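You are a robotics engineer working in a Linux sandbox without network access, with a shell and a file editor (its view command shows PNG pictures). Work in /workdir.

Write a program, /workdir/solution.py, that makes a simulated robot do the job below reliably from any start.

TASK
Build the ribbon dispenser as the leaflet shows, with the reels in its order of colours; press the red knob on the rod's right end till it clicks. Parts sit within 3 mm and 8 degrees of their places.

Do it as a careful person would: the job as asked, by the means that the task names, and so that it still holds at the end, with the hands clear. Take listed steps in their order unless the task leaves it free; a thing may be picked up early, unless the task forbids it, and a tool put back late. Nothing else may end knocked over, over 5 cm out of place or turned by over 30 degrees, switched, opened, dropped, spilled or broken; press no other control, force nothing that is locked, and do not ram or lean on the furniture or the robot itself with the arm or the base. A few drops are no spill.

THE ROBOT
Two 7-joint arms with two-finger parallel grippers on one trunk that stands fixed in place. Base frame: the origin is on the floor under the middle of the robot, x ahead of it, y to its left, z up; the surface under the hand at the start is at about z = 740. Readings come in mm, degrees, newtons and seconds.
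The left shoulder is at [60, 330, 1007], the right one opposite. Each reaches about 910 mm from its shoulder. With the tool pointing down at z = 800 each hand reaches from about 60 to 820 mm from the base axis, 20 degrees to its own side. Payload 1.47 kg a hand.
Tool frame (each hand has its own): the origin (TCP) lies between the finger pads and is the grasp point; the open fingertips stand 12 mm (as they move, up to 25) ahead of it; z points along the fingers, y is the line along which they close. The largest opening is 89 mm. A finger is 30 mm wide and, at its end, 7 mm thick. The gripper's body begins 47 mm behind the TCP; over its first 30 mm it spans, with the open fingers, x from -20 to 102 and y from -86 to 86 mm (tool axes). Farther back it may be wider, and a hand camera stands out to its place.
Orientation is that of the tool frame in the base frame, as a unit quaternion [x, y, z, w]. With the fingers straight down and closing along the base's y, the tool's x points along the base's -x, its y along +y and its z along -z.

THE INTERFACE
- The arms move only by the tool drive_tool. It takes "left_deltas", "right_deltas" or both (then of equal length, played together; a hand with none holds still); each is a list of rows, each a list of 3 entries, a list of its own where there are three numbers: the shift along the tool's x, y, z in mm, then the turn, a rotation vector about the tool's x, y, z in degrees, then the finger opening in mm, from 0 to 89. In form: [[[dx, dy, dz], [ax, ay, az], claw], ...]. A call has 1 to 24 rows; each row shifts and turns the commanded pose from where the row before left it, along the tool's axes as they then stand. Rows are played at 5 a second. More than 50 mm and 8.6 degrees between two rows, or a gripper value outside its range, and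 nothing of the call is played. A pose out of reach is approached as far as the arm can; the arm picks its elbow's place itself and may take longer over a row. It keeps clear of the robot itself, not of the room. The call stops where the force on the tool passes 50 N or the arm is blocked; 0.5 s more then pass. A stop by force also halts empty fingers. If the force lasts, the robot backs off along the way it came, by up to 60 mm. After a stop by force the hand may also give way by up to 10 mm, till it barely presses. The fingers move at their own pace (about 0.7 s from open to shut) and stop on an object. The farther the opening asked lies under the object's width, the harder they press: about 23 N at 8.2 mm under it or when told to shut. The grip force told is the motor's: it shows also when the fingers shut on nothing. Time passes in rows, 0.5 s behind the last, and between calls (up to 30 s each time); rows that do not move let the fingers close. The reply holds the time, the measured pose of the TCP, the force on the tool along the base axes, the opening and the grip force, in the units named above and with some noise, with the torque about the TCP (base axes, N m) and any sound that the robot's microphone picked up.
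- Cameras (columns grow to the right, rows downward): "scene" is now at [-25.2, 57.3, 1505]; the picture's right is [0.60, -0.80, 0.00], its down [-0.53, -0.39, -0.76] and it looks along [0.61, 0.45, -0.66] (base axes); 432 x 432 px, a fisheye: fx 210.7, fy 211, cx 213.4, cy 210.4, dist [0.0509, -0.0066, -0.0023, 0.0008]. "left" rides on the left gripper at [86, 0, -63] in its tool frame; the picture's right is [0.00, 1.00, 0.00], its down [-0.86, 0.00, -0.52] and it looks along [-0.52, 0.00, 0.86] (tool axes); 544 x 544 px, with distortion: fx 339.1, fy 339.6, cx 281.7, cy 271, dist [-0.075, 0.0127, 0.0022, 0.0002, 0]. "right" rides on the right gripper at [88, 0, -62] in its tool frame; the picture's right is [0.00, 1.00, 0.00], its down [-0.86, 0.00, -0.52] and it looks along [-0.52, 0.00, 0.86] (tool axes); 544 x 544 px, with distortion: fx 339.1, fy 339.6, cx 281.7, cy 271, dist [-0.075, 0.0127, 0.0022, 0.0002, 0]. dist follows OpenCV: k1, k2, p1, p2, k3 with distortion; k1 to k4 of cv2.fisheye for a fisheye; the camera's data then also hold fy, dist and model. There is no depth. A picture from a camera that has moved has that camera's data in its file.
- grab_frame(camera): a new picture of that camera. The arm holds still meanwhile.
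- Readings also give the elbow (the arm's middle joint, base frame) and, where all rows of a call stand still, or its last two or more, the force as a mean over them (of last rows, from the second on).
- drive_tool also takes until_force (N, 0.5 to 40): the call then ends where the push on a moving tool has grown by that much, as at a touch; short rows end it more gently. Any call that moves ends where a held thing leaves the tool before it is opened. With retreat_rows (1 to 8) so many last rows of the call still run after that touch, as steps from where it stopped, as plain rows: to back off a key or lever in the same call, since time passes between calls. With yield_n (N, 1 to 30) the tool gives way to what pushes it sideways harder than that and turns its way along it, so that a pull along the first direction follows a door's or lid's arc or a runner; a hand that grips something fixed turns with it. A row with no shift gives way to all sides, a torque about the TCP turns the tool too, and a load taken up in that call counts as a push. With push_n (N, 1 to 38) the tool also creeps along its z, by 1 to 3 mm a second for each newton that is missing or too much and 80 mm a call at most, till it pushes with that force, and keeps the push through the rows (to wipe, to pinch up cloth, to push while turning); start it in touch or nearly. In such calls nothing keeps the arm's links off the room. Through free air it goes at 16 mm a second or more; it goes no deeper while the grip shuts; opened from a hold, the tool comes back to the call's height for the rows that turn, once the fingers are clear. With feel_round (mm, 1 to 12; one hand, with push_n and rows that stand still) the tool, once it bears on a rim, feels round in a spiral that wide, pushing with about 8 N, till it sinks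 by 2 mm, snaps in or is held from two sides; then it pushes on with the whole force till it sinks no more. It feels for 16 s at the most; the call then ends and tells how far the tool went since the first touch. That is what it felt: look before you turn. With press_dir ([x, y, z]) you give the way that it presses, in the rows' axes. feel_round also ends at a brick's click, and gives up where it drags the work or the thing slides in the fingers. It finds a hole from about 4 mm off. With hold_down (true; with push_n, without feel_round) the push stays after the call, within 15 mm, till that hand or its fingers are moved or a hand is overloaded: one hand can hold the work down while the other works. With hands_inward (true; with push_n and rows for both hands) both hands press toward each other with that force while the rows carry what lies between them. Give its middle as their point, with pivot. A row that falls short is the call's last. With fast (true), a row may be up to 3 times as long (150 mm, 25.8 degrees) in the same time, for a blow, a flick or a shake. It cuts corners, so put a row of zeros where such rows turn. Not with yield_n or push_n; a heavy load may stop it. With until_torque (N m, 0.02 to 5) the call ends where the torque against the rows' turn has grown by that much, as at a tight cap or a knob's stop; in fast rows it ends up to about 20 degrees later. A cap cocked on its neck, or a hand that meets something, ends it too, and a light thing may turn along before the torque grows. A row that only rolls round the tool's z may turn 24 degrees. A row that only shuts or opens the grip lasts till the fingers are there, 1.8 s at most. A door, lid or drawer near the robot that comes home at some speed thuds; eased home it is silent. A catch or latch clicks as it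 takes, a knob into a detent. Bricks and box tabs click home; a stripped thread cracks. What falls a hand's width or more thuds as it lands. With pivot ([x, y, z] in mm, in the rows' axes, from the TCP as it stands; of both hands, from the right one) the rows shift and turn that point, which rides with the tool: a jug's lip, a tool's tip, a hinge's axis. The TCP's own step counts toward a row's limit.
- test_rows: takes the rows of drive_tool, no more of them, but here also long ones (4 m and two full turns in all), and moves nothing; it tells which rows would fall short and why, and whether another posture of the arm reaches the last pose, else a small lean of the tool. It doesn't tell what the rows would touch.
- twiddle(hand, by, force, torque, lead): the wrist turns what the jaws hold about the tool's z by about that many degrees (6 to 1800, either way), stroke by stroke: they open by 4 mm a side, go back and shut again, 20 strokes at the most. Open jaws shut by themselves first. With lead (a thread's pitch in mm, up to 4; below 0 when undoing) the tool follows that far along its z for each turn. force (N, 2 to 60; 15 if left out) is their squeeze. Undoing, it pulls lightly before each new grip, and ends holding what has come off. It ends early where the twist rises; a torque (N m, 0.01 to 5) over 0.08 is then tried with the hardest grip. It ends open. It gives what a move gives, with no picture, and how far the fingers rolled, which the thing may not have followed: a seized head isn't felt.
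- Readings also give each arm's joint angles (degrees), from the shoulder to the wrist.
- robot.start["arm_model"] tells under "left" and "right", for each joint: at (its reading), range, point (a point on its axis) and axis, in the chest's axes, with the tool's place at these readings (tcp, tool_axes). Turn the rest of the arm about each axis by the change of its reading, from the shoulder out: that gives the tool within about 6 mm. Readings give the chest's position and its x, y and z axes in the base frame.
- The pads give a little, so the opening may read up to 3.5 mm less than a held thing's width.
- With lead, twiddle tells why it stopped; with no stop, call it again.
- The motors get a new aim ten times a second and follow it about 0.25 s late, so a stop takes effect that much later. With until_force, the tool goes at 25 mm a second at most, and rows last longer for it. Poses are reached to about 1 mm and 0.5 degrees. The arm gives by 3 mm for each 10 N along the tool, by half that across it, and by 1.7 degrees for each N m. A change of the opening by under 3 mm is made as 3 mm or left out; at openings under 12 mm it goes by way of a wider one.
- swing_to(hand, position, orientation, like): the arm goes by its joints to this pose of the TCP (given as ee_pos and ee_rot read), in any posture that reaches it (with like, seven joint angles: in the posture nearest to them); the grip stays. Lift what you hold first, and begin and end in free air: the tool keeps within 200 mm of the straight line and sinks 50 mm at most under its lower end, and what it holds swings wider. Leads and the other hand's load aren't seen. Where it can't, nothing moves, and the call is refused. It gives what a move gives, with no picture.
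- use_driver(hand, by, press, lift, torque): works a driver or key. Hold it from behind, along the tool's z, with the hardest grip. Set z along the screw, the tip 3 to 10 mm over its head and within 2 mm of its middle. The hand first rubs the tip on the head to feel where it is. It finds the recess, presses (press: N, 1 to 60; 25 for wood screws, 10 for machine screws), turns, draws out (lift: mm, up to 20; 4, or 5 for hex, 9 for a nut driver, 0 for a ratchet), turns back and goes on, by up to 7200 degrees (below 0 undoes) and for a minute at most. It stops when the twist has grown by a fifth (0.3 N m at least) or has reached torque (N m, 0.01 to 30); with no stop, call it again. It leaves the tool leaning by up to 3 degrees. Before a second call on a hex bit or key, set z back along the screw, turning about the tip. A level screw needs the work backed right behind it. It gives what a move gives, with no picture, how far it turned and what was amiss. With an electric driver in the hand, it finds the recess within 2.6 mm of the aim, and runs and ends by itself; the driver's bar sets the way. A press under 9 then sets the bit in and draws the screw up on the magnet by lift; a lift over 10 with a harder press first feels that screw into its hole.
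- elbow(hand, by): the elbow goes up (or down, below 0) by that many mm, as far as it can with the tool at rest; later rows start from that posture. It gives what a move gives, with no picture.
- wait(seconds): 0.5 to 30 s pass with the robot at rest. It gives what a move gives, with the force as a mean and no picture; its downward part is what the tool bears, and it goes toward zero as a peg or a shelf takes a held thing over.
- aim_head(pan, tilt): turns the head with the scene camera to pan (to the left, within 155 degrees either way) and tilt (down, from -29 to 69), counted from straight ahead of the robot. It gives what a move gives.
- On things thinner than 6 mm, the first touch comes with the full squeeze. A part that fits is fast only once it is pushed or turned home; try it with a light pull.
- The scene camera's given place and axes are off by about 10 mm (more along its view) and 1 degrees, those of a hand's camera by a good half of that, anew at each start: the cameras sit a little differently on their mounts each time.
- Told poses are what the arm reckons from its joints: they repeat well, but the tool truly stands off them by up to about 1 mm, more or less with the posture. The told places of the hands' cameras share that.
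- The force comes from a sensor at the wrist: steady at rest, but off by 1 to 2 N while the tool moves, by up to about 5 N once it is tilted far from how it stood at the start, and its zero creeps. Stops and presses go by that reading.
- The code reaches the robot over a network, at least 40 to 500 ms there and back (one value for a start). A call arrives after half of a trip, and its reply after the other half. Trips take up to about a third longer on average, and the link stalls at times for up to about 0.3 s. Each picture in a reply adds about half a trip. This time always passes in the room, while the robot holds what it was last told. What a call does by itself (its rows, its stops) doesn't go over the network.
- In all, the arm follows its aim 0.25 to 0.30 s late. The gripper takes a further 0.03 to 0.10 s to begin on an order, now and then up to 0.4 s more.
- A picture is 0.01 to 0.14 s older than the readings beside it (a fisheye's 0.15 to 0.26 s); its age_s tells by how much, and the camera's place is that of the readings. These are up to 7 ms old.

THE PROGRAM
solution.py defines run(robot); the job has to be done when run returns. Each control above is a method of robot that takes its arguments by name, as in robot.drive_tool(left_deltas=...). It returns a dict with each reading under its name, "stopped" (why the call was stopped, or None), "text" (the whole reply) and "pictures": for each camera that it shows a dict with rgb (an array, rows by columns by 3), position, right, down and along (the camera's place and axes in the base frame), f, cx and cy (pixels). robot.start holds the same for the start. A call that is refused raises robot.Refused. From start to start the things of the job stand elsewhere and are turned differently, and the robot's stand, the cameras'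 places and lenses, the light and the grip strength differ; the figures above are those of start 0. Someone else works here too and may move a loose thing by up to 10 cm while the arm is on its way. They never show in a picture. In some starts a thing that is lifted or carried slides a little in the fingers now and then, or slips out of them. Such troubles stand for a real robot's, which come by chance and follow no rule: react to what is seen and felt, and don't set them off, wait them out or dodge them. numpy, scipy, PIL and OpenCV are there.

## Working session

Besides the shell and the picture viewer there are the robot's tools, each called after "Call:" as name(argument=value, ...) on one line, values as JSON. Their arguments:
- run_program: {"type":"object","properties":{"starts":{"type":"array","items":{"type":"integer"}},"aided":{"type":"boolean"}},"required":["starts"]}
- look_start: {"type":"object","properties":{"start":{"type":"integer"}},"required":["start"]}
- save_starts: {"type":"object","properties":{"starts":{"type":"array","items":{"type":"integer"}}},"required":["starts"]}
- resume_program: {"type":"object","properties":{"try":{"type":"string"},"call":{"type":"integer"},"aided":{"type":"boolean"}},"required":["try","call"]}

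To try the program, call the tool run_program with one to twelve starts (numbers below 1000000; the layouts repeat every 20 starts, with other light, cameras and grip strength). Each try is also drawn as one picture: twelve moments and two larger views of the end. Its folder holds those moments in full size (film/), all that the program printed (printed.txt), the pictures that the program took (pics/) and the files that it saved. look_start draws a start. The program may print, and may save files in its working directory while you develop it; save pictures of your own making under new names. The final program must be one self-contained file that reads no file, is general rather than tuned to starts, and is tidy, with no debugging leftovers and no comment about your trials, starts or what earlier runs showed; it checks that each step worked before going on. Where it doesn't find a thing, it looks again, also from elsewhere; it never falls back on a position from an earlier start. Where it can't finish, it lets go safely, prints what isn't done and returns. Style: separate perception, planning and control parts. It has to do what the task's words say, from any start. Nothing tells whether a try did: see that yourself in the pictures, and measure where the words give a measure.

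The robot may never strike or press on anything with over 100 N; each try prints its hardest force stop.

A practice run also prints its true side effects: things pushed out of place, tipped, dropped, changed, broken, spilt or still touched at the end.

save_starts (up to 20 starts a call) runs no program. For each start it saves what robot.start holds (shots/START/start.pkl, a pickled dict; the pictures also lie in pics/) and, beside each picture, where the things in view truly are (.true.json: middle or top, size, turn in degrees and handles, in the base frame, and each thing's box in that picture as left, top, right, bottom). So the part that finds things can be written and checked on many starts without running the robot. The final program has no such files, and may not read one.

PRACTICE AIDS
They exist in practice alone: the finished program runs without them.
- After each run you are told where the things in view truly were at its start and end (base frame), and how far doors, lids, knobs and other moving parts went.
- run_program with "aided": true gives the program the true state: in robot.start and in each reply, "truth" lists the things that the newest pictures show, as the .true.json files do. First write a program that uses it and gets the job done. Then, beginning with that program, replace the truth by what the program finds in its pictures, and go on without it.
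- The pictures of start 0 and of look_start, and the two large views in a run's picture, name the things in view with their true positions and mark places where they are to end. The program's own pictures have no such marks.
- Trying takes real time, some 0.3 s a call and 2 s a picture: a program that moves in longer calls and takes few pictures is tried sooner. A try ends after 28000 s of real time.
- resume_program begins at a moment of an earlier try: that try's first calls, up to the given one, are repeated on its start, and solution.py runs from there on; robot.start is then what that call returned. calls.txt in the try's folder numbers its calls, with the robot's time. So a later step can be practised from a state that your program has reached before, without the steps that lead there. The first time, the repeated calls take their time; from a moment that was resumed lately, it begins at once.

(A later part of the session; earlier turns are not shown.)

Call:
run_program(starts=[130,131,132,133,134,135,136,137,138,139,140,141], aided=true)

```text
start 130: the program ran to its end; ended at 1028 s after 484 calls; force stops 0; side effects: none; picture: runs/032_start130/film.png
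truly, at the start (base frame, mm): dispenser board middle [652.0, 121.0, 750.0], turned -95.0 degrees; end cheek middle [577.0, -79.0, 771.0], turned -14.0 degrees; reel divider middle [544.0, -55.0, 771.0], turned -14.0 degrees; reel divider middle [618.0, -74.0, 771.0], turned -14.0 degrees; reel divider middle [655.0, -83.0, 771.0], turned -14.0 degrees; reel divider middle [728.0, -101.0, 771.0], turned -14.0 degrees; end cheek middle [688.0, -107.0, 771.0], turned -14.0 degrees; ribbon reel middle [607.0, 354.0, 778.0], turned 3.0 degrees; ribbon reel middle [445.0, 345.0, 778.0], turned -177.0 degrees; ribbon reel middle [661.0, 357.0, 778.0], turned -177.0 degrees; ribbon reel middle [553.0, 351.0, 778.0], turned -177.0 degrees; ribbon reel middle [499.0, 348.0, 778.0], turned -177.0 degrees; reel rod middle [481.0, 157.0, 764.0], turned -180.0 degrees; guide bar middle [417.0, 154.0, 764.0], turned -180.0 degrees; rod knob middle [449.0, 154.0, 759.0], turned -180.0 degrees; bobbin middle [452.0, -320.0, 759.0], turned 90.0 degrees
truly, at the end (base frame, mm): dispenser board middle [593.0, 101.0, 750.0], turned -66.0 degrees; end cheek middle [621.0, 29.0, 771.0], turned -66.0 degrees; reel divider middle [584.0, 148.0, 771.0], turned -66.0 degrees; reel divider middle [596.0, 120.0, 771.0], turned -66.0 degrees; reel divider middle [609.0, 91.0, 771.0], turned -66.0 degrees; reel divider middle [622.0, 63.0, 771.0], turned -66.0 degrees; end cheek middle [557.0, 170.0, 771.0], turned -66.0 degrees; ribbon reel middle [578.0, 160.0, 784.0], turned -156.0 degrees; ribbon reel middle [590.0, 133.0, 784.0], turned -156.0 degrees; ribbon reel middle [603.0, 105.0, 784.0], turned 24.0 degrees; ribbon reel middle [615.0, 77.0, 784.0], turned 24.0 degrees; ribbon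 reel middle [628.0, 48.0, 784.0], turned -156.0 degrees; reel rod middle [602.0, 107.0, 783.0], turned -156.0 degrees; guide bar middle [564.0, 87.0, 767.0], turned 24.0 degrees; rod knob middle [640.0, 22.0, 783.0], turned 25.0 degrees; thimble middle [442.0, -440.0, 751.0], turned 90.0 degrees
[484 1028] end real 1529 cpu 170

start 131: the program ran to its end; ended at 1101 s after 488 calls; force stops 0; side effects: none; picture: runs/032_start131/film.png
truly, at the start (base frame, mm): dispenser board middle [588.0, -108.0, 750.0], turned 28.0 degrees; end cheek middle [482.0, -301.0, 771.0], turned 7.0 degrees; reel divider middle [442.0, -291.0, 771.0], turned 7.0 degrees; reel divider middle [518.0, -282.0, 771.0], turned 7.0 degrees; reel divider middle [555.0, -277.0, 771.0], turned 7.0 degrees; reel divider middle [631.0, -267.0, 771.0], turned 7.0 degrees; end cheek middle [595.0, -287.0, 771.0], turned 7.0 degrees; ribbon reel middle [595.0, 146.0, 778.0], turned -7.0 degrees; ribbon reel middle [435.0, 166.0, 778.0], turned 173.0 degrees; ribbon reel middle [649.0, 139.0, 778.0], turned 173.0 degrees; ribbon reel middle [542.0, 152.0, 778.0], turned 173.0 degrees; ribbon reel middle [488.0, 159.0, 778.0], turned 173.0 degrees; reel rod middle [443.0, -49.0, 764.0], turned -175.0 degrees; guide bar middle [380.0, -57.0, 764.0], turned -175.0 degrees; rod knob middle [411.0, -54.0, 759.0], turned -175.0 degrees; upright holder middle [536.0, -279.0, 747.0], turned 7.0 degrees
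truly, at the end (base frame, mm): dispenser board middle [545.0, -67.0, 750.0], turned -90.0 degrees; end cheek middle [541.0, -145.0, 771.0], turned -89.0 degrees; reel divider middle [555.0, -21.0, 771.0], turned -90.0 degrees; reel divider middle [556.0, -52.0, 771.0], turned -89.0 degrees; reel divider middle [556.0, -83.0, 771.0], turned -90.0 degrees; reel divider middle [556.0, -114.0, 771.0], turned -90.0 degrees; end cheek middle [540.0, 10.0, 771.0], turned -89.0 degrees; ribbon reel middle [555.0, -7.0, 784.0], turned -180.0 degrees; ribbon reel middle [555.0, -38.0, 784.0], turned -180.0 degrees; ribbon reel middle [556.0, -68.0, 784.0], turned 1.0 degrees; ribbon reel middle [556.0, -99.0, 784.0], turned 180.0 degrees; ribbon reel middle [556.0, -131.0, 784.0], turned 0.0 degrees; reel rod middle [555.0, -65.0, 784.0], turned -180.0 degrees; guide bar middle [513.0, -67.0, 767.0], turned 0.0 degrees; rod knob middle [556.0, -158.0, 783.0], turned 1.0 degrees; teal mailer front wall middle [373.0, 455.0, 741.0], turned to 0.0 degrees (shut 90.0, open 0.0)
truly, parts that move: teal mailer right wall top turns from 90 (shut) to 0 (open) degrees: -0 at the start, -0 to -0 on the way, -0 at the end; teal mailer front wall turns from 90 (shut) to 0 (open) degrees: 0 at the start, 0 to 0 on the way, 0 at the end
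[488 1100] end real 1562 cpu 188

start 132: the program ran to its end; ended at 890 s after 453 calls; force stops 0; side effects: none; picture: runs/032_start132/film.png
truly, at the start (base frame, mm): dispenser board middle [543.0, 75.0, 750.0], turned -79.0 degrees; end cheek middle [452.0, -155.0, 771.0], turned 22.0 degrees; reel divider middle [411.0, -155.0, 771.0], turned 22.0 degrees; reel divider middle [482.0, -127.0, 771.0], turned 22.0 degrees; reel divider middle [517.0, -113.0, 771.0], turned 22.0 degrees; reel divider middle [588.0, -85.0, 771.0], turned 22.0 degrees; end cheek middle [558.0, -113.0, 771.0], turned 22.0 degrees; ribbon reel middle [529.0, 276.0, 778.0], turned -5.0 degrees; ribbon reel middle [368.0, 291.0, 778.0], turned 175.0 degrees; ribbon reel middle [583.0, 272.0, 778.0], turned 175.0 degrees; ribbon reel middle [476.0, 281.0, 778.0], turned 175.0 degrees; ribbon reel middle [422.0, 286.0, 778.0], turned 175.0 degrees; reel rod middle [420.0, 105.0, 764.0], turned 175.0 degrees; guide bar middle [356.0, 108.0, 764.0], turned 175.0 degrees; rod knob middle [388.0, 105.0, 759.0], turned 175.0 degrees; upright holder middle [499.0, -120.0, 747.0], turned 22.0 degrees
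truly, at the end (base frame, mm): dispenser board middle [544.0, 75.0, 750.0], turned -79.0 degrees; end cheek middle [555.0, -2.0, 771.0], turned -79.0 degrees; reel divider middle [546.0, 123.0, 771.0], turned -79.0 degrees; reel divider middle [552.0, 92.0, 771.0], turned -79.0 degrees; reel divider middle [558.0, 62.0, 771.0], turned -79.0 degrees; reel divider middle [564.0, 31.0, 771.0], turned -79.0 degrees; end cheek middle [526.0, 150.0, 771.0], turned -79.0 degrees; ribbon reel middle [543.0, 138.0, 784.0], turned -169.0 degrees; ribbon reel middle [549.0, 108.0, 784.0], turned -169.0 degrees; ribbon reel middle [555.0, 76.0, 784.0], turned -173.0 degrees; ribbon reel middle [561.0, 45.0, 784.0], turned 11.0 degrees; ribbon reel middle [567.0, 15.0, 784.0], turned -169.0 degrees; reel rod middle [554.0, 79.0, 784.0], turned -169.0 degrees; guide bar middle [513.0, 69.0, 767.0], turned 11.0 degrees; rod knob middle [571.0, -13.0, 784.0], turned -169.0 degrees; bobbin middle [402.0, -370.0, 759.0], turned 90.0 degrees
[453 890] end real 1479 cpu 182

start 133: the program ran to its end; ended at 970 s after 454 calls; force stops 0; side effects: none; picture: runs/032_start133/film.png
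truly, at the start (base frame, mm): dispenser board middle [503.0, 47.0, 750.0], turned -88.0 degrees; end cheek middle [380.0, -161.0, 771.0], turned -7.0 degrees; reel divider middle [344.0, -141.0, 771.0], turned -7.0 degrees; reel divider middle [420.0, -150.0, 771.0], turned -7.0 degrees; reel divider middle [457.0, -155.0, 771.0], turned -7.0 degrees; reel divider middle [533.0, -164.0, 771.0], turned -7.0 degrees; end cheek middle [493.0, -175.0, 771.0], turned -7.0 degrees; ribbon reel middle [448.0, 234.0, 778.0], turned 7.0 degrees; ribbon reel middle [287.0, 215.0, 778.0], turned -173.0 degrees; ribbon reel middle [502.0, 240.0, 778.0], turned -173.0 degrees; ribbon reel middle [395.0, 228.0, 778.0], turned -173.0 degrees; ribbon reel middle [341.0, 221.0, 778.0], turned -173.0 degrees; reel rod middle [325.0, 13.0, 764.0], turned -165.0 degrees; guide bar middle [264.0, -7.0, 764.0], turned -165.0 degrees; rod knob middle [295.0, 2.0, 759.0], turned -165.0 degrees; upright holder middle [438.0, -153.0, 747.0], turned -7.0 degrees
truly, at the end (base frame, mm): dispenser board middle [505.0, 47.0, 750.0], turned -88.0 degrees; end cheek middle [503.0, -31.0, 771.0], turned -88.0 degrees; reel divider middle [515.0, 93.0, 771.0], turned -88.0 degrees; reel divider middle [516.0, 63.0, 771.0], turned -88.0 degrees; reel divider middle [517.0, 32.0, 771.0], turned -88.0 degrees; reel divider middle [518.0, 1.0, 771.0], turned -88.0 degrees; end cheek middle [499.0, 124.0, 771.0], turned -89.0 degrees; ribbon reel middle [514.0, 107.0, 784.0], turned -178.0 degrees; ribbon reel middle [515.0, 78.0, 784.0], turned -178.0 degrees; ribbon reel middle [516.0, 47.0, 784.0], turned 2.0 degrees; ribbon reel middle [517.0, 16.0, 784.0], turned 2.0 degrees; ribbon reel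 middle [518.0, -14.0, 784.0], turned -178.0 degrees; reel rod middle [516.0, 50.0, 783.0], turned -179.0 degrees; guide bar middle [474.0, 47.0, 767.0], turned 1.0 degrees; rod knob middle [518.0, -44.0, 783.0], turned -179.0 degrees; bobbin middle [302.0, -420.0, 759.0], turned 90.0 degrees
truly, parts that move: teal mailer right inner wall turns from 90 (shut) to 0 (open) degrees: -0 at the start, -0 to -0 on the way, -0 at the end; teal mailer right lid wing turns from 90 (shut) to 0 (open) degrees: 0 at the start, 0 to 0 on the way, 0 at the end
[454 970] end real 1453 cpu 160

start 134: the program ran to its end; ended at 1066 s after 515 calls; force stops 0; side effects: none; picture: runs/032_start134/film.png
truly, at the start (base frame, mm): dispenser board middle [496.0, -43.0, 750.0], turned 178.0 degrees; end cheek middle [313.0, -229.0, 771.0], turned -2.0 degrees; reel divider middle [275.0, -213.0, 771.0], turned -2.0 degrees; reel divider middle [351.0, -215.0, 771.0], turned -2.0 degrees; reel divider middle [389.0, -216.0, 771.0], turned -2.0 degrees; reel divider middle [465.0, -219.0, 771.0], turned -2.0 degrees; end cheek middle [427.0, -233.0, 771.0], turned -2.0 degrees; ribbon reel middle [465.0, 170.0, 778.0], turned 2.0 degrees; ribbon reel middle [303.0, 163.0, 778.0], turned -178.0 degrees; ribbon reel middle [519.0, 172.0, 778.0], turned -178.0 degrees; ribbon reel middle [411.0, 168.0, 778.0], turned -178.0 degrees; ribbon reel middle [357.0, 165.0, 778.0], turned -178.0 degrees; reel rod middle [333.0, -4.0, 764.0], turned -159.0 degrees; guide bar middle [274.0, -30.0, 764.0], turned -159.0 degrees; rod knob middle [304.0, -19.0, 759.0], turned -159.0 degrees; reel holder middle [411.0, 168.0, 747.0], turned 2.0 degrees
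truly, at the end (base frame, mm): dispenser board middle [498.0, -46.0, 750.0], turned -90.0 degrees; end cheek middle [493.0, -124.0, 771.0], turned -90.0 degrees; reel divider middle [509.0, 0.0, 771.0], turned -90.0 degrees; reel divider middle [509.0, -31.0, 771.0], turned -90.0 degrees; reel divider middle [509.0, -62.0, 771.0], turned -90.0 degrees; reel divider middle [509.0, -93.0, 771.0], turned -90.0 degrees; end cheek middle [494.0, 31.0, 771.0], turned -90.0 degrees; ribbon reel middle [509.0, 14.0, 784.0], turned -180.0 degrees; ribbon reel middle [509.0, -16.0, 784.0], turned -180.0 degrees; ribbon reel middle [509.0, -46.0, 784.0], turned 0.0 degrees; ribbon reel middle [509.0, -79.0, 784.0], turned 180.0 degrees; ribbon reel middle [509.0, -108.0, 784.0], turned -180.0 degrees; reel rod middle [508.0, -44.0, 784.0], turned 180.0 degrees; guide bar middle [466.0, -48.0, 767.0], turned 0.0 degrees; rod knob middle [508.0, -137.0, 783.0], turned 178.0 degrees; bobbin middle [302.0, -470.0, 759.0], turned 90.0 degrees
truly, parts that move: teal mailer lid turns from 90 (shut) to 0 (open) degrees: -0 at the start, -0 to -0 on the way, -0 at the end; teal mailer right inner wall turns from 90 (shut) to 0 (open) degrees: -0 at the start, -0 to -0 on the way, -0 at the end; teal mailer right back ear turns from 90 (shut) to 0 (open) degrees: 0 at the start, 0 to 0 on the way, 0 at the end; teal mailer right lid wing turns from 90 (shut) to 0 (open) degrees: 0 at the start, 0 to 0 on the way, 0 at the end
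[515 1066] end real 1664 cpu 198

start 135: the program ran to its end; ended at 968 s after 483 calls; force stops 0; side effects: none; picture: runs/032_start135/film.png
truly, at the start (base frame, mm): dispenser board middle [623.0, 115.0, 750.0], turned -79.0 degrees; end cheek middle [523.0, -106.0, 771.0], turned 8.0 degrees; reel divider middle [484.0, -96.0, 771.0], turned 8.0 degrees; reel divider middle [559.0, -86.0, 771.0], turned 8.0 degrees; reel divider middle [597.0, -80.0, 771.0], turned 8.0 degrees; reel divider middle [672.0, -70.0, 771.0], turned 8.0 degrees; end cheek middle [636.0, -90.0, 771.0], turned 8.0 degrees; ribbon reel middle [639.0, 296.0, 778.0], turned 3.0 degrees; ribbon reel middle [478.0, 286.0, 778.0], turned -177.0 degrees; ribbon reel middle [693.0, 299.0, 778.0], turned -177.0 degrees; ribbon reel middle [585.0, 292.0, 778.0], turned -177.0 degrees; ribbon reel middle [531.0, 289.0, 778.0], turned -177.0 degrees; reel rod middle [515.0, 94.0, 764.0], turned 170.0 degrees; guide bar middle [452.0, 102.0, 764.0], turned 170.0 degrees; rod knob middle [483.0, 96.0, 759.0], turned 171.0 degrees; reel holder middle [585.0, 292.0, 747.0], turned 3.0 degrees
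truly, at the end (base frame, mm): dispenser board middle [624.0, 74.0, 750.0], turned -75.0 degrees; end cheek middle [641.0, -1.0, 771.0], turned -74.0 degrees; reel divider middle [623.0, 122.0, 771.0], turned 106.0 degrees; reel divider middle [631.0, 92.0, 771.0], turned 106.0 degrees; reel divider middle [639.0, 62.0, 771.0], turned 106.0 degrees; reel divider middle [647.0, 33.0, 771.0], turned -74.0 degrees; end cheek middle [600.0, 148.0, 771.0], turned -75.0 degrees; ribbon reel middle [618.0, 137.0, 784.0], turned -165.0 degrees; ribbon reel middle [626.0, 108.0, 784.0], turned -165.0 degrees; ribbon reel middle [635.0, 77.0, 784.0], turned 90.0 degrees; ribbon reel middle [643.0, 47.0, 784.0], turned -165.0 degrees; ribbon reel middle [651.0, 17.0, 784.0], turned 15.0 degrees; reel rod middle [634.0, 80.0, 783.0], turned -164.0 degrees; guide bar middle [595.0, 65.0, 767.0], turned 16.0 degrees; rod knob middle [660.0, -10.0, 783.0], turned 35.0 degrees; bobbin middle [452.0, -370.0, 759.0], turned 90.0 degrees
truly, parts that move: teal mailer right inner wall turns from 90 (shut) to 0 (open) degrees: -0 at the start, -0 to -0 on the way, -0 at the end
[483 968] end real 1523 cpu 202

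start 136: the program ran to its end; ended at 979 s after 485 calls; force stops 0; side effects: none; picture: runs/032_start136/film.png
truly, at the start (base frame, mm): dispenser board middle [473.0, 139.0, 750.0], turned -76.0 degrees; end cheek middle [362.0, -103.0, 771.0], turned -2.0 degrees; reel divider middle [324.0, -87.0, 771.0], turned -2.0 degrees; reel divider middle [400.0, -89.0, 771.0], turned -2.0 degrees; reel divider middle [438.0, -91.0, 771.0], turned -2.0 degrees; reel divider middle [514.0, -94.0, 771.0], turned -2.0 degrees; end cheek middle [475.0, -107.0, 771.0], turned -2.0 degrees; ribbon reel middle [495.0, 295.0, 778.0], turned -1.0 degrees; ribbon reel middle [334.0, 299.0, 778.0], turned 179.0 degrees; ribbon reel middle [549.0, 294.0, 778.0], turned 179.0 degrees; ribbon reel middle [441.0, 297.0, 778.0], turned 179.0 degrees; ribbon reel middle [387.0, 298.0, 778.0], turned 179.0 degrees; reel rod middle [343.0, 112.0, 764.0], turned 171.0 degrees; guide bar middle [279.0, 119.0, 764.0], turned 171.0 degrees; rod knob middle [311.0, 114.0, 759.0], turned 171.0 degrees; upright holder middle [419.0, -90.0, 747.0], turned -2.0 degrees
truly, at the end (base frame, mm): dispenser board middle [475.0, 139.0, 750.0], turned -76.0 degrees; end cheek middle [490.0, 63.0, 771.0], turned -76.0 degrees; reel divider middle [474.0, 187.0, 771.0], turned -76.0 degrees; reel divider middle [481.0, 157.0, 771.0], turned -76.0 degrees; reel divider middle [489.0, 126.0, 771.0], turned -76.0 degrees; reel divider middle [497.0, 96.0, 771.0], turned -76.0 degrees; end cheek middle [452.0, 213.0, 771.0], turned -76.0 degrees; ribbon reel middle [470.0, 201.0, 784.0], turned -166.0 degrees; ribbon reel middle [478.0, 171.0, 784.0], turned -166.0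 degrees; ribbon reel middle [485.0, 141.0, 784.0], turned 14.0 degrees; ribbon reel middle [493.0, 112.0, 784.0], turned -166.0 degrees; ribbon reel middle [500.0, 82.0, 784.0], turned -166.0 degrees; reel rod middle [484.0, 143.0, 784.0], turned -166.0 degrees; guide bar middle [444.0, 131.0, 767.0], turned 14.0 degrees; rod knob middle [507.0, 53.0, 784.0], turned -167.0 degrees; bobbin middle [302.0, -370.0, 759.0], turned 90.0 degrees
truly, parts that move: teal mailer right lid wing turns from 90 (shut) to 0 (open) degrees: 0 at the start, 0 to 0 on the way, 0 at the end; teal mailer right inner wall turns from 90 (shut) to 0 (open) degrees: -0 at the start, -0 to -0 on the way, -0 at the end
[485 979] end real 1574 cpu 180

start 137: the program ran to its end; ended at 891 s after 506 calls; force stops 0; side effects: none; picture: runs/032_start137/film.png
truly, at the start (base frame, mm): dispenser board middle [639.0, 86.0, 750.0], turned -80.0 degrees; end cheek middle [465.0, -148.0, 771.0], turned -21.0 degrees; reel divider middle [435.0, -120.0, 771.0], turned -21.0 degrees; reel divider middle [506.0, -148.0, 771.0], turned -21.0 degrees; reel divider middle [541.0, -162.0, 771.0], turned -21.0 degrees; reel divider middle [612.0, -190.0, 771.0], turned -21.0 degrees; end cheek middle [571.0, -190.0, 771.0], turned -21.0 degrees; ribbon reel middle [636.0, 259.0, 778.0], turned 5.0 degrees; ribbon reel middle [474.0, 246.0, 778.0], turned -175.0 degrees; ribbon reel middle [690.0, 263.0, 778.0], turned -175.0 degrees; ribbon reel middle [582.0, 255.0, 778.0], turned -175.0 degrees; ribbon reel middle [528.0, 250.0, 778.0], turned -175.0 degrees; reel rod middle [478.0, 79.0, 764.0], turned 151.0 degrees; guide bar middle [421.0, 107.0, 764.0],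 turned 151.0 degrees; rod knob middle [449.0, 92.0, 759.0], turned 151.0 degrees; upright holder middle [524.0, -155.0, 747.0], turned -21.0 degrees
truly, at the end (base frame, mm): dispenser board middle [609.0, 24.0, 750.0], turned -90.0 degrees; end cheek middle [605.0, -53.0, 771.0], turned -90.0 degrees; reel divider middle [620.0, 71.0, 771.0], turned -90.0 degrees; reel divider middle [620.0, 40.0, 771.0], turned -90.0 degrees; reel divider middle [620.0, 8.0, 771.0], turned -90.0 degrees; reel divider middle [620.0, -22.0, 771.0], turned -90.0 degrees; end cheek middle [604.0, 102.0, 771.0], turned -90.0 degrees; ribbon reel middle [620.0, 86.0, 784.0], turned 180.0 degrees; ribbon reel middle [620.0, 55.0, 784.0], turned 0.0 degrees; ribbon reel middle [619.0, 25.0, 784.0], turned 0.0 degrees; ribbon reel middle [619.0, -6.0, 784.0], turned 0.0 degrees; ribbon reel middle [619.0, -38.0, 784.0], turned 179.0 degrees; reel rod middle [619.0, 26.0, 783.0], turned 180.0 degrees; guide bar middle [577.0, 25.0, 767.0], turned 0.0 degrees; rod knob middle [619.0, -67.0, 783.0], turned 179.0 degrees; bobbin middle [452.0, -420.0, 759.0], turned 90.0 degrees
[506 890] end real 1443 cpu 175

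start 138: the program ran to its end; ended at 970 s after 475 calls; force stops 0; side effects: none; picture: runs/032_start138/film.png
truly, at the start (base frame, mm): dispenser board middle [528.0, 0.0, 750.0], turned -88.0 degrees; end cheek middle [427.0, -196.0, 771.0], turned 9.0 degrees; reel divider middle [388.0, -186.0, 771.0], turned 9.0 degrees; reel divider middle [463.0, -175.0, 771.0], turned 9.0 degrees; reel divider middle [500.0, -169.0, 771.0], turned 9.0 degrees; reel divider middle [575.0, -158.0, 771.0], turned 9.0 degrees; end cheek middle [540.0, -178.0, 771.0], turned 9.0 degrees; ribbon reel middle [612.0, 232.0, 778.0], turned 3.0 degrees; ribbon reel middle [450.0, 223.0, 778.0], turned -177.0 degrees; ribbon reel middle [666.0, 235.0, 778.0], turned -177.0 degrees; ribbon reel middle [558.0, 229.0, 778.0], turned -177.0 degrees; ribbon reel middle [504.0, 226.0, 778.0], turned -177.0 degrees; reel rod middle [442.0, 39.0, 764.0], turned -174.0 degrees; guide bar middle [378.0, 30.0, 764.0], turned -174.0 degrees; rod knob middle [410.0, 33.0, 759.0], turned -174.0 degrees; upright holder middle [481.0, -172.0, 747.0], turned 9.0 degrees
truly, at the end (base frame, mm): dispenser board middle [528.0, -8.0, 750.0], turned -87.0 degrees; end cheek middle [528.0, -86.0, 771.0], turned -87.0 degrees; reel divider middle [537.0, 37.0, 771.0], turned -87.0 degrees; reel divider middle [538.0, 7.0, 771.0], turned -87.0 degrees; reel divider middle [540.0, -24.0, 771.0], turned -87.0 degrees; reel divider middle [542.0, -55.0, 771.0], turned -87.0 degrees; end cheek middle [520.0, 69.0, 771.0], turned -87.0 degrees; ribbon reel middle [536.0, 52.0, 784.0], turned -177.0 degrees; ribbon reel middle [537.0, 21.0, 784.0], turned -177.0 degrees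; ribbon reel middle [539.0, -9.0, 784.0], turned 45.0 degrees; ribbon reel middle [540.0, -38.0, 784.0], turned -177.0 degrees; ribbon reel middle [542.0, -69.0, 784.0], turned -177.0 degrees; reel rod middle [538.0, -6.0, 784.0], turned -177.0 degrees; guide bar middle [497.0, -11.0, 767.0], turned 3.0 degrees; rod knob middle [543.0, -99.0, 784.0], turned -177.0 degrees; bobbin middle [352.0, -420.0, 759.0], turned 90.0 degrees
truly, parts that move: teal mailer right inner wall turns from 90 (shut) to 0 (open) degrees: -0 at the start, -0 to -0 on the way, -0 at the end
Stopped: a rod is not in its place. Not done: nothing else.
[475 970] end real 1571 cpu 180

start 139: the program ran to its end; ended at 968 s after 500 calls; force stops 0; side effects: none; picture: runs/032_start139/film.png
truly, at the start (base frame, mm): dispenser board middle [581.0, 134.0, 750.0], turned -179.0 degrees; end cheek middle [441.0, -108.0, 771.0], turned 14.0 degrees; reel divider middle [400.0, -102.0, 771.0], turned 14.0 degrees; reel divider middle [474.0, -84.0, 771.0], turned 14.0 degrees; reel divider middle [511.0, -75.0, 771.0], turned 14.0 degrees; reel divider middle [585.0, -57.0, 771.0], turned 14.0 degrees; end cheek middle [551.0, -81.0, 771.0], turned 14.0 degrees; ribbon reel middle [538.0, 367.0, 778.0], turned 29.0 degrees; ribbon reel middle [397.0, 289.0, 778.0], turned -151.0 degrees; ribbon reel middle [586.0, 394.0, 778.0], turned -151.0 degrees; ribbon reel middle [491.0, 341.0, 778.0], turned -151.0 degrees; ribbon reel middle [444.0, 315.0, 778.0], turned -151.0 degrees; reel rod middle [432.0, 116.0, 764.0], turned -168.0 degrees; guide bar middle [370.0, 100.0, 764.0], turned -168.0 degrees; rod knob middle [401.0, 106.0, 759.0], turned -168.0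 degrees; upright holder middle [492.0, -80.0, 747.0], turned 14.0 degrees
truly, at the end (base frame, mm): dispenser board middle [537.0, 94.0, 750.0], turned -89.0 degrees; end cheek middle [534.0, 17.0, 771.0], turned -90.0 degrees; reel divider middle [547.0, 141.0, 771.0], turned -89.0 degrees; reel divider middle [548.0, 110.0, 771.0], turned -89.0 degrees; reel divider middle [548.0, 79.0, 771.0], turned -89.0 degrees; reel divider middle [549.0, 48.0, 771.0], turned -89.0 degrees; end cheek middle [532.0, 172.0, 771.0], turned -90.0 degrees; ribbon reel middle [547.0, 156.0, 784.0], turned -179.0 degrees; ribbon reel middle [547.0, 126.0, 784.0], turned -179.0 degrees; ribbon reel middle [548.0, 95.0, 784.0], turned 1.0 degrees; ribbon reel middle [548.0, 64.0, 784.0], turned 1.0 degrees; ribbon reel middle [549.0, 33.0, 784.0], turned -179.0 degrees; reel rod middle [547.0, 97.0, 784.0], turned -179.0 degrees; guide bar middle [505.0, 95.0, 767.0], turned 1.0 degrees; rod knob middle [548.0, 3.0, 784.0], turned -180.0 degrees; thimble middle [392.0, -440.0, 751.0], turned 90.0 degrees
truly, parts that move: teal mailer right inner wall turns from 90 (shut) to 0 (open) degrees: -0 at the start, -0 to -0 on the way, -0 at the end
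[500 968] end real 1572 cpu 187

start 140: the program ran to its end; ended at 854 s after 488 calls; force stops 0; side effects: none; picture: runs/032_start140/film.png
truly, at the start (base frame, mm): dispenser board middle [458.0, 187.0, 750.0], turned 71.0 degrees; end cheek middle [352.0, -89.0, 771.0], turned -5.0 degrees; reel divider middle [316.0, -70.0, 771.0], turned -5.0 degrees; reel divider middle [392.0, -77.0, 771.0], turned -5.0 degrees; reel divider middle [429.0, -80.0, 771.0], turned -5.0 degrees; reel divider middle [505.0, -87.0, 771.0], turned -5.0 degrees; end cheek middle [466.0, -98.0, 771.0], turned -5.0 degrees; ribbon reel middle [527.0, 353.0, 778.0], turned -3.0 degrees; ribbon reel middle [365.0, 363.0, 778.0], turned 177.0 degrees; ribbon reel middle [581.0, 350.0, 778.0], turned 176.0 degrees; ribbon reel middle [473.0, 357.0, 778.0], turned 176.0 degrees; ribbon reel middle [419.0, 360.0, 778.0], turned 176.0 degrees; reel rod middle [309.0, 136.0, 764.0], turned -177.0 degrees; guide bar middle [245.0, 130.0, 764.0], turned -177.0 degrees; rod knob middle [277.0, 132.0, 759.0], turned -177.0 degrees; upright holder middle [411.0, -79.0, 747.0], turned -5.0 degrees
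truly, at the end (base frame, mm): dispenser board middle [458.0, 166.0, 750.0], turned -82.0 degrees; end cheek middle [465.0, 89.0, 771.0], turned -82.0 degrees; reel divider middle [462.0, 214.0, 771.0], turned 98.0 degrees; reel divider middle [466.0, 183.0, 771.0], turned 98.0 degrees; reel divider middle [471.0, 152.0, 771.0], turned -82.0 degrees; reel divider middle [475.0, 122.0, 771.0], turned -82.0 degrees; end cheek middle [443.0, 243.0, 771.0], turned -82.0 degrees; ribbon reel middle [459.0, 229.0, 784.0], turned -172.0 degrees; ribbon reel middle [464.0, 199.0, 784.0], turned 8.0 degrees; ribbon reel middle [469.0, 166.0, 784.0], turned -174.0 degrees; ribbon reel middle [473.0, 137.0, 784.0], turned -172.0 degrees; ribbon reel middle [477.0, 106.0, 784.0], turned -172.0 degrees; reel rod middle [467.0, 170.0, 784.0], turned -172.0 degrees; guide bar middle [427.0, 162.0, 767.0], turned 8.0 degrees; rod knob middle [481.0, 77.0, 784.0], turned -172.0 degrees; teal mailer right wall top middle [347.0, 518.0, 741.0], turned to -0.0 degrees (shut 90.0, open 0.0)
truly, parts that move: teal mailer right lid wing turns from 90 (shut) to 0 (open) degrees: 0 at the start, 0 to 0 on the way, 0 at the end; teal mailer right inner wall turns from 90 (shut) to 0 (open) degrees: -0 at the start, -0 to -0 on the way, -0 at the end; teal mailer right wall top turns from 90 (shut) to 0 (open) degrees: -0 at the start, -0 to -0 on the way, -0 at the end
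[488 854] end real 1408 cpu 172

start 141: the program ran to its end; ended at 851 s after 455 calls; force stops 0; side effects: none; picture: runs/032_start141/film.png
truly, at the start (base frame, mm): dispenser board middle [543.0, 64.0, 750.0], turned -71.0 degrees; end cheek middle [414.0, -155.0, 771.0], turned 6.0 degrees; reel divider middle [375.0, -144.0, 771.0], turned 6.0 degrees; reel divider middle [450.0, -136.0, 771.0], turned 6.0 degrees; reel divider middle [488.0, -131.0, 771.0], turned 6.0 degrees; reel divider middle [563.0, -123.0, 771.0], turned 6.0 degrees; end cheek middle [527.0, -142.0, 771.0], turned 6.0 degrees; ribbon reel middle [571.0, 263.0, 778.0], turned -10.0 degrees; ribbon reel middle [412.0, 292.0, 778.0], turned 170.0 degrees; ribbon reel middle [625.0, 254.0, 778.0], turned 170.0 degrees; ribbon reel middle [518.0, 273.0, 778.0], turned 170.0 degrees; ribbon reel middle [465.0, 282.0, 778.0], turned 170.0 degrees; reel rod middle [417.0, 101.0, 764.0], turned -166.0 degrees; guide bar middle [356.0, 83.0, 764.0], turned -166.0 degrees; rod knob middle [387.0, 90.0, 759.0], turned -166.0 degrees; upright holder middle [469.0, -134.0, 747.0], turned 6.0 degrees
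truly, at the end (base frame, mm): dispenser board middle [544.0, 64.0, 750.0], turned -71.0 degrees; end cheek middle [566.0, -10.0, 771.0], turned -71.0 degrees; reel divider middle [539.0, 112.0, 771.0], turned -71.0 degrees; reel divider middle [550.0, 83.0, 771.0], turned -71.0 degrees; reel divider middle [560.0, 53.0, 771.0], turned -71.0 degrees; reel divider middle [570.0, 24.0, 771.0], turned -71.0 degrees; end cheek middle [515.0, 136.0, 771.0], turned -71.0 degrees; ribbon reel middle [535.0, 125.0, 784.0], turned -161.0 degrees; ribbon reel middle [545.0, 97.0, 784.0], turned -161.0 degrees; ribbon reel middle [555.0, 67.0, 784.0], turned -164.0 degrees; ribbon reel middle [565.0, 38.0, 784.0], turned -161.0 degrees; ribbon reel middle [574.0, 10.0, 784.0], turned -161.0 degrees; reel rod middle [553.0, 70.0, 783.0], turned -161.0 degrees; guide bar middle [515.0, 52.0, 767.0], turned 19.0 degrees; rod knob middle [584.0, -19.0, 783.0], turned -162.0 degrees; bobbin middle [352.0, -370.0, 759.0], turned 90.0 degrees
[455 851] end real 1391 cpu 162
```

```bash
cd /workdir; for r in runs/032_*; do echo "$r $(tail -1 $r/calls.txt | cut -d' ' -f1) slips:$(grep -cE 'SLIP' $r/log.txt) swing:$(grep -cE 'SWING' $r/log.txt) handon:$(grep -c '== hand_on' $r/log.txt) recover:$(grep -c '== recover' $r/log.txt) search:$(grep -c '== search' $r/log.txt) false:$(grep -cE '(sees|gauge|follow).*False' $r/log.txt) recon:$(grep -c RECONC $r/log.txt)"; done; tail -32 runs/032_start138/log.txt | cut -c1-190; cat src/z_dev.py | sed -n 1,121p | cut -c1-200
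```

```text
runs/032_start130 484 slips:0 swing:0 handon:0 recover:0 search:0 false:0 recon:0
runs/032_start131 488 slips:0 swing:0 handon:0 recover:0 search:0 false:0 recon:0
runs/032_start132 453 slips:0 swing:0 handon:0 recover:0 search:0 false:1 recon:0
runs/032_start133 454 slips:0 swing:0 handon:0 recover:0 search:0 false:0 recon:0
runs/032_start134 515 slips:0 swing:0 handon:0 recover:0 search:0 false:0 recon:0
runs/032_start135 483 slips:0 swing:0 handon:0 recover:0 search:0 false:0 recon:0
runs/032_start136 485 slips:0 swing:0 handon:0 recover:0 search:0 false:0 recon:8
runs/032_start137 506 slips:0 swing:0 handon:0 recover:0 search:0 false:0 recon:10
runs/032_start138 475 slips:0 swing:0 handon:0 recover:0 search:0 false:0 recon:1
runs/032_start139 500 slips:0 swing:0 handon:0 recover:0 search:1 false:4 recon:0
runs/032_start140 488 slips:0 swing:0 handon:0 recover:0 search:0 false:0 recon:3
runs/032_start141 455 slips:0 swing:0 handon:0 recover:0 search:0 false:0 recon:0
[442 901]   l 3 {'until_force': 4.0} p [379.6  29.7 787.7] e [ 0.3 -0.2  0.3 -0.   0.1  0. ] F [ 0.4 -0.2  0.2] w 21.8 
[443 901] follow [443] rod holder True [411.4  33.2 740.1] yaw -84.3 moved [-0.34 -0.07 -0.17] agree 0.67 slack [ 0.   -0.   -0.11  0.02 -0.01  0.  ]
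[443 901] sees [443] bar True [-0.03 -0.19  0.21 -0.   -0.13 -0.17] agree 0.63
[444 903]   l 2 {'until_force': 10} p [379.4  30.8 784.7] e [ 0.1  0.7  0.1 -0.   0.  -0. ] F [0.7 0.  0.2] w 21.8 
[445 904]   l 2 {'until_force': 10} p [379.4  29.8 785. ] e [ 0.1 -0.3  0.4 -0.   0.  -0. ] F [0.1 0.2 0.4] w 21.8 
[446 905]   l 2 {'until_force': 4.0} p [379.3  29.8 784. ] e [-0.  -0.3 -0.6 -0.   0.  -0. ] F [ 0.4 -0.1  0.2] w 21.8 
[447 907]   l 3  p [379.3  29.8 783.9] e [-0.  -0.1 -0.3 -0.   0.  -0. ] F [ 0.54 -0.09  0.23] w 7.5 
[448 910]   l 10  p [379.2  30.2 791.5] e [-0.1  0.4 -0.5 -0.   0.  -0. ] F [ 0.52 -0.01 -0.12] w 7.5 
[449 913]   l 10  p [379.1  29.4 805.7] e [-0.1 -0.7  0.1 -0.   0.  -0. ] F [ 0.75  0.   -0.24] w 7.5 
[450 914]   l 3  p [378.6  29.8 821.3] e [-0.5  0.2 -0.4 -0.   0.  -0. ] F [ 0.9 -0.1 -0.2] w 7.5 
[452 917]   l 7  p [462.5 -11.8 847.2] e [ 0.   0.5  0.5  0.1 -0.2  0.1] F [ 1.43  0.18 -0.12] w 7.5 
[453 919]   l 5 {'until_force': 4.0} p [463.3 -12.6 829.1] e [ 0.8 -0.3  0.4 -0.  -0.2  0.1] F [ 1.   0.2 -0.1] w 7.5 
[455 923]   r 8  p [ 481.9 -171.5  962.2] e [0.5 0.3 0.3 0.2 0.2 0.1] F [-0.24  0.04  0.1 ] w 88.7 
[457 923] follow [456, 457] board True [527.8  -9.2 740.1] yaw -87.3 moved [-0.05  0.74  0.09] agree 0.73 slack [-0.24  0.15 -0.77 -0.   -0.14 -0.04] [-0.08  0.24  0.62 -0.04 -0.02  0.03]
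[457 923] gauge [456, 457] bar True [ 0.91 -0.04  2.66  0.    0.24 -0.08] agree 0.43 0.66
[458 927]   l 2 {'until_force': 4.0} p [463.8 -13.9 827.1] e [-0.2 -0.7 -1.  -0.1  0.3 -0.1] F [ 0.7  0.3 -0.1] w 7.5 
[459 932]   l 18 {'until_force': 4.0} p [485.8 -12.6 783.8] e [-0.2 -0.4  3.7  0.2  0.  -0.1] F [0.6 0.3 0.6] w 7.5 STOP stopped in row 18 (left hand): the force on the tool changed by as mu
[460 932] follow [460] board True [528.2  -8.8 740.1] yaw -87.5 moved [-0.37  0.39 -0.16] agree 0.68 slack [-0.08 -0.   -0.18  0.   -0.05 -0.  ]
[461 935]   l 3  p [485.6 -12.8 784. ] e [-0.3 -0.3  0.2 -0.   0.1  0. ] F [0.01 0.08 0.37] w 12.2 
[462 937]   l 6  p [457.  -14.  824.6] e [ 0.1  0.  -0.2 -0.   0.   0. ] F [ 0.8  0.3 -0.1] w 12.9 
[463 937] follow [463] board True [528.   -8.8 740.1] yaw -87.2 moved [ 0.   -0.21  0.31] agree 0.67 slack [-0.06 -0.   -0.14  0.03 -0.05 -0.01]
[463 937] sees [463] bar True [-0.42 -0.52 -0.33 -0.   -0.12  0.18] agree 0.45
[463 937] == inspect real 1543 cpu 175
[464 942]   r 9  p [ 369.1 -420.1  980. ] e [-0.9 -0.1 -0.1  0.1 -0.1  0. ] F [-0.4  0.   0.1] w 88.7 
[466 946]   l 13  p [449.3 -54.2 934.7] e [ 0.6 -0.2  0.1  0.3  0.   0. ] F [0.45 0.05 0.25] w 88.7 
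[468 950]   l 14  p [369.1 420.  982.4] e [-0.9  0.   2.3 -0.1 -0.2  0. ] F [ 0.8 -0.1  0. ] w 88.7 
[471 960]   r 38  p [445.7  27.8 934.3] e [ 1.1 -0.6 -0.3  0.1  0.2  0.2] F [-0.45  0.1   0.07] w 88.7 
[472 960] follow [467, 472] board True [528.   -8.8 740.1] yaw -87.0 moved [0.02 0.01 0.2 ] agree 0.51 slack [ 0.27  0.27 -0.23 -0.04  0.01  0.09] [0. 0. 0. 0. 0. 0.]
[472 960] == leave real 1565 cpu 180
[473 965]   l 2  p [370.3 419.8 980.4] e [ 0.3 -0.2  0.3 -0.3 -0.3 -0. ] F [ 0.6 -0.1  0.2] w 88.7 
[474 968]   r 13  p [ 370.7 -420.3  980.8] e [ 0.7 -0.3  0.7 -0.2  0.  -0.1] F [-0.3  0.2  0.1] w 88.7 
[475 970] end real 1571 cpu 180


# ======================= development only =======================
import pickle, time, base64, zlib, traceback, os
np.set_printoptions(precision=2, suppress=True, linewidth=200)
DEV = dict(calls=0, log=[], job=None, snaps=[], truth=None, t0=time.time())
def log(*a):
    j = DEV['job']
    DEV['log'].append('[%d %.0f] ' % (DEV['calls'], j.arms.reading['t'] if j else 0) + ' '.join(str(x) for x in a))
def state_of(job):
    S = job.scene; L = lambda l: (l.pose, l.mean, l.spread)
    par = lambda t: t.parent if t.parent in HANDS else -1 if t.parent is S.table else S.things.index(t.parent)
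    return dict(things=[(t.kind, par(t), L(t.link), t.colour) for t in S.things], mounts={h: L(S.mounts[h]) for h in HANDS},
                lenses={h: S.lenses[h].error for h in HANDS}, table=L(S.table.link), leaflets=S.leaflets,
                order=[S.things.index(r) for r in job.order] if job.order else None, aim=dict(job.arms.aim), claw=dict(job.arms.claw), holding=dict(job.arms.holding),
                extra={k: copy.deepcopy(v) for k, v in vars(job).items() if k not in ('arms', 'scene', 'planner', 'tools', 'latest', 'order')},
                reading={k: v for k, v in job.arms.reading.items() if k not in ('pictures', 'truth', 'arm_model')})
def restore(job, st):
    S = job.scene
    def setl(l, v): l.pose, l.mean, l.spread = v
    S.things = [Thing(k, None, np.eye(4), (0,) * 6) for k, *_ in st['things']]
    for t, (k, p, l, c) in zip(S.things, st['things']):
        t.parent = p if p in HANDS else S.table if p == -1 else S.things[p]; setl(t.link, l); t.colour = c
    for h in HANDS: setl(S.mounts[h], st['mounts'][h]); S.lenses[h].error = st['lenses'][h]
    setl(S.table.link, st['table']); S.leaflets = st['leaflets']
    job.order = [S.things[i] for i in st['order']] if st['order'] else None
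    job.arms.aim, job.arms.claw = dict(st['aim']), dict(st['claw'])
    vars(job).update(st['extra']); job.arms.holding = dict(st.get('holding', {}))
class Rec:
    def __init__(s, robot): s.r = robot; s.start = robot.start; s.Refused = robot.Refused
    def __getattr__(s, name):
        def call(**kw):
            DEV['calls'] += 1
            out = getattr(s.r, name)(**kw)
            if out.get('truth'): DEV['truth'] = out['truth']
            DEV['last'] = out
            return out
        return call
def _wrap(cls, name, after=None, before=None):
    f = getattr(cls, name)
    def g(self, *a, **k):
        if before: before(self, *a, **k)
        out = f(self, *a, **k)
        if after: after(self, out, *a, **k)
        return out
    setattr(cls, name, g)
KNOWN = ('t:', 'left', 'right', 'chest', 'head pan')
def _played(A, out, hand, poses, **o):
    if not poses: return
    e = untwist(inverse(poses[-1]) @ A.pose(hand)); e[:3] = A.pose(hand)[:3, 3] - poses[-1][:3, 3]
    extra = [l for l in A.reading['text'].split('\n') if not l.startswith(KNOWN) and not l.startswith('stopped')]
    log(' ', hand[0], len(poses), o or '', 'p', A.pose(hand)[:3, 3].round(1), 'e', e.round(1), 'F', A.force(hand), 'w', A.width(hand), 'STOP ' + out[:70] if out else '', *extra)
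_wrap(Arms, 'play', _played)
def _driven(A, out, legs, **o):
    if len(legs) > 1: log('  both', o.get('push_n'), *[x for h in HANDS for x in (A.pose(h)[:3, 3].round(1), A.force(h))], A.reading['stopped'], 'snaps', A.snaps)
_wrap(Arms, 'drive', _driven)
_wrap(Arms, 'can_play', lambda A, out, h, p: out or log('cannot', h, p[-1][:3, 3].round(), DEV['last']['text'][:150]))
_re = Arms.raise_elbow
def _relb(A, h):
    n, e = DEV['calls'], A.reading[h + '_elbow']; _re(A, h)
    if 0 and DEV['calls'] > n: log('  elbow', h, np.round(e), np.round(A.reading[h + '_elbow']), np.round(A.reading[h + '_joint angles']), (A.pose(h) - A.aim[h])[:3, 3].round(1))
Arms.raise_elbow = _relb
_ch = Arms.check_holds
def _chk(A):
    try: _ch(A)
    except Slipped as e:
        log('SLIPPED', e.hand, A.pose(e.hand)[:3, 3].round(), A.reading['stopped']); raise
Arms.check_holds = _chk
def _looked(job, out, *hands):
    n = DEV['calls'] - len(hands)
    for v in out: n += 1; v.n = n
    DEV['snaps'].append(dict(call=DEV['calls'], state=state_of(job), truth=DEV['truth'], views=[dict(n=v.n, hand=v.hand, pic={k: x for k, x in v.picture.items() if k != 'rgb'}, openings=v.openings, to
_wrap(Job, 'look', _looked)
def _ns(views): return [v.n for v in views]
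def _pp(p): return '%s yaw %.1f' % (p[:3, 3].round(1), yaw_of(p))
_wrap(Scene, 'follow', lambda S, out, views, c: log('follow', _ns(views), c.kind, out, _pp(c.pose()), 'moved', c.link.strayed()[[0, 1, 5]], 'agree %.2f' % agreement(traces_of(views, [c] + S.load(c), S
_wrap(Scene, 'gauge', lambda S, out, views, p: log('gauge', _ns(views), p.kind, out, untwist(DEV['job'].hold[p.parent] @ p.link.pose), 'agree', *['%.2f' % agreement(traces_of([v], [p], S.things)) for 
_wrap(Scene, 'sees', lambda S, out, views, p: log('sees', _ns(views), p.kind, out, p.link.strayed(), 'agree %.2f' % agreement(traces_of(views, [p], S.things))))
_wrap(Scene, 'find', lambda S, out, views, k: log('find', k, out, _pp(S.the(k).pose()) if out else ''))
_tb = Scene.tell_bore
def _tell(v, k): _tb(v, k); log('bore', _ns(v), k.link.pose[:3, 0].round(1))
Scene.tell_bore = staticmethod(_tell)
_wrap(Scene, 'reconcile', lambda S, out, views, t: [log('RECONCILED', v.n, v.tools[v.hand][1].mean[:3, 3].round(1)) for v in views if len(views) > 1 and np.linalg.norm(v.tools[v.hand][1].mean[:3, 3]) 
_wrap(Scene, 'seek', lambda S, out, views, p, *a: log('seek', _ns(views), p.kind, p.colour, out, carry(p.pose(), p.shape.middle).round(1), 'x', p.pose()[:3, 0].round(2), 'z', p.pose()[:3, 2].round(2),
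_wrap(Planner, 'shove', lambda P, out, p: log('shove', out[0], 'from', out[1][:3, 3].round(), 'by', out[2].round(), 'heading %.0f' % heading(out[1])))
_wrap(Planner, 'site', lambda P, out, *a: log('site', _pp(out)))
for _n in ('direct', 'rescue'): _wrap(Planner, _n, lambda P, out, h, p, *a, _n=_n: out[1] and log('grasp', h, p.kind, _n, 'cost %.1f' % out[0], 'tilt %.0f' % tilt(p.pose() @ out[2] @ out[3]), 'w', out
_wrap(Scene, 'swung', lambda S, out, v, p: log('swung', untwist(p.link.pose @ DEV['job'].hold[p.parent]).round(1)))
_wrap(Arms, 'swing', lambda A, out, h, p: log('SWING', h, np.round(A.reading[h + '_joint angles'])))
_bld = Job.build
def _build(j):
    try: _bld(j)
    except Trouble: raise
    except Exception: print(traceback.format_exc()[-700:]); raise
Job.build = _build
_wrap(Planner, 'route', lambda P, out, h, *a: out[1] and np.isfinite(out[1]) and log('route', h, 'short', out[1]))
def _step(name):
    def before(job, *a, **k):
        log('==', name, *[x.kind for x in a if isinstance(x, Thing)], 'real %.0f cpu %.0f' % (time.time() - DEV['t0'], time.process_time()))
        DEV.setdefault('marks', {})[DEV['calls']] = (name, state_of(job))
    if hasattr(Job, name): _wrap(Job, name, before=before)
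for _n in ('hand_on', 'leave', 'fetch', 'search', 'inspect', 'recover', 'set_down', 'shove'): _step(_n)
_init = Job.__init__
def _new(job, robot):
    _init(job, robot); DEV['job'] = job
    if RESUME:
        DEV['calls'], st = pickle.loads(zlib.decompress(base64.b64decode(RESUME)))
        restore(job, st); job.arms.reading = st['reading']
        for h in HANDS: job.latest[h] = View(dict(st['pics'][h], rgb=np.zeros((544, 544, 3), np.uint8)), h, job.scene.mounts[h], job.scene.lenses[h], {g: [Link()] for g in HANDS}, {})
        job.survey = lambda: None; job.set_board = lambda *a: None
Job.__init__ = _new
_run = run
def run(robot):
    try: _run(Rec(robot))
    except Exception: print(traceback.format_exc()[-900:])
    finally:
        log('end real %.0f cpu %.0f' % (time.time() - DEV['t0'], time.process_time()))
        DEV.setdefault('marks', {})[DEV['calls']] = ('end', state_of(DEV['job']))
        open('log.txt', 'w').write('\n'.join(DEV['log']) + '\n')
        pickle.dump(dict(snaps=DEV['snaps'], marks=DEV['marks']), open('snaps.pkl', 'wb'))
        print(DEV['log'][-1])
```

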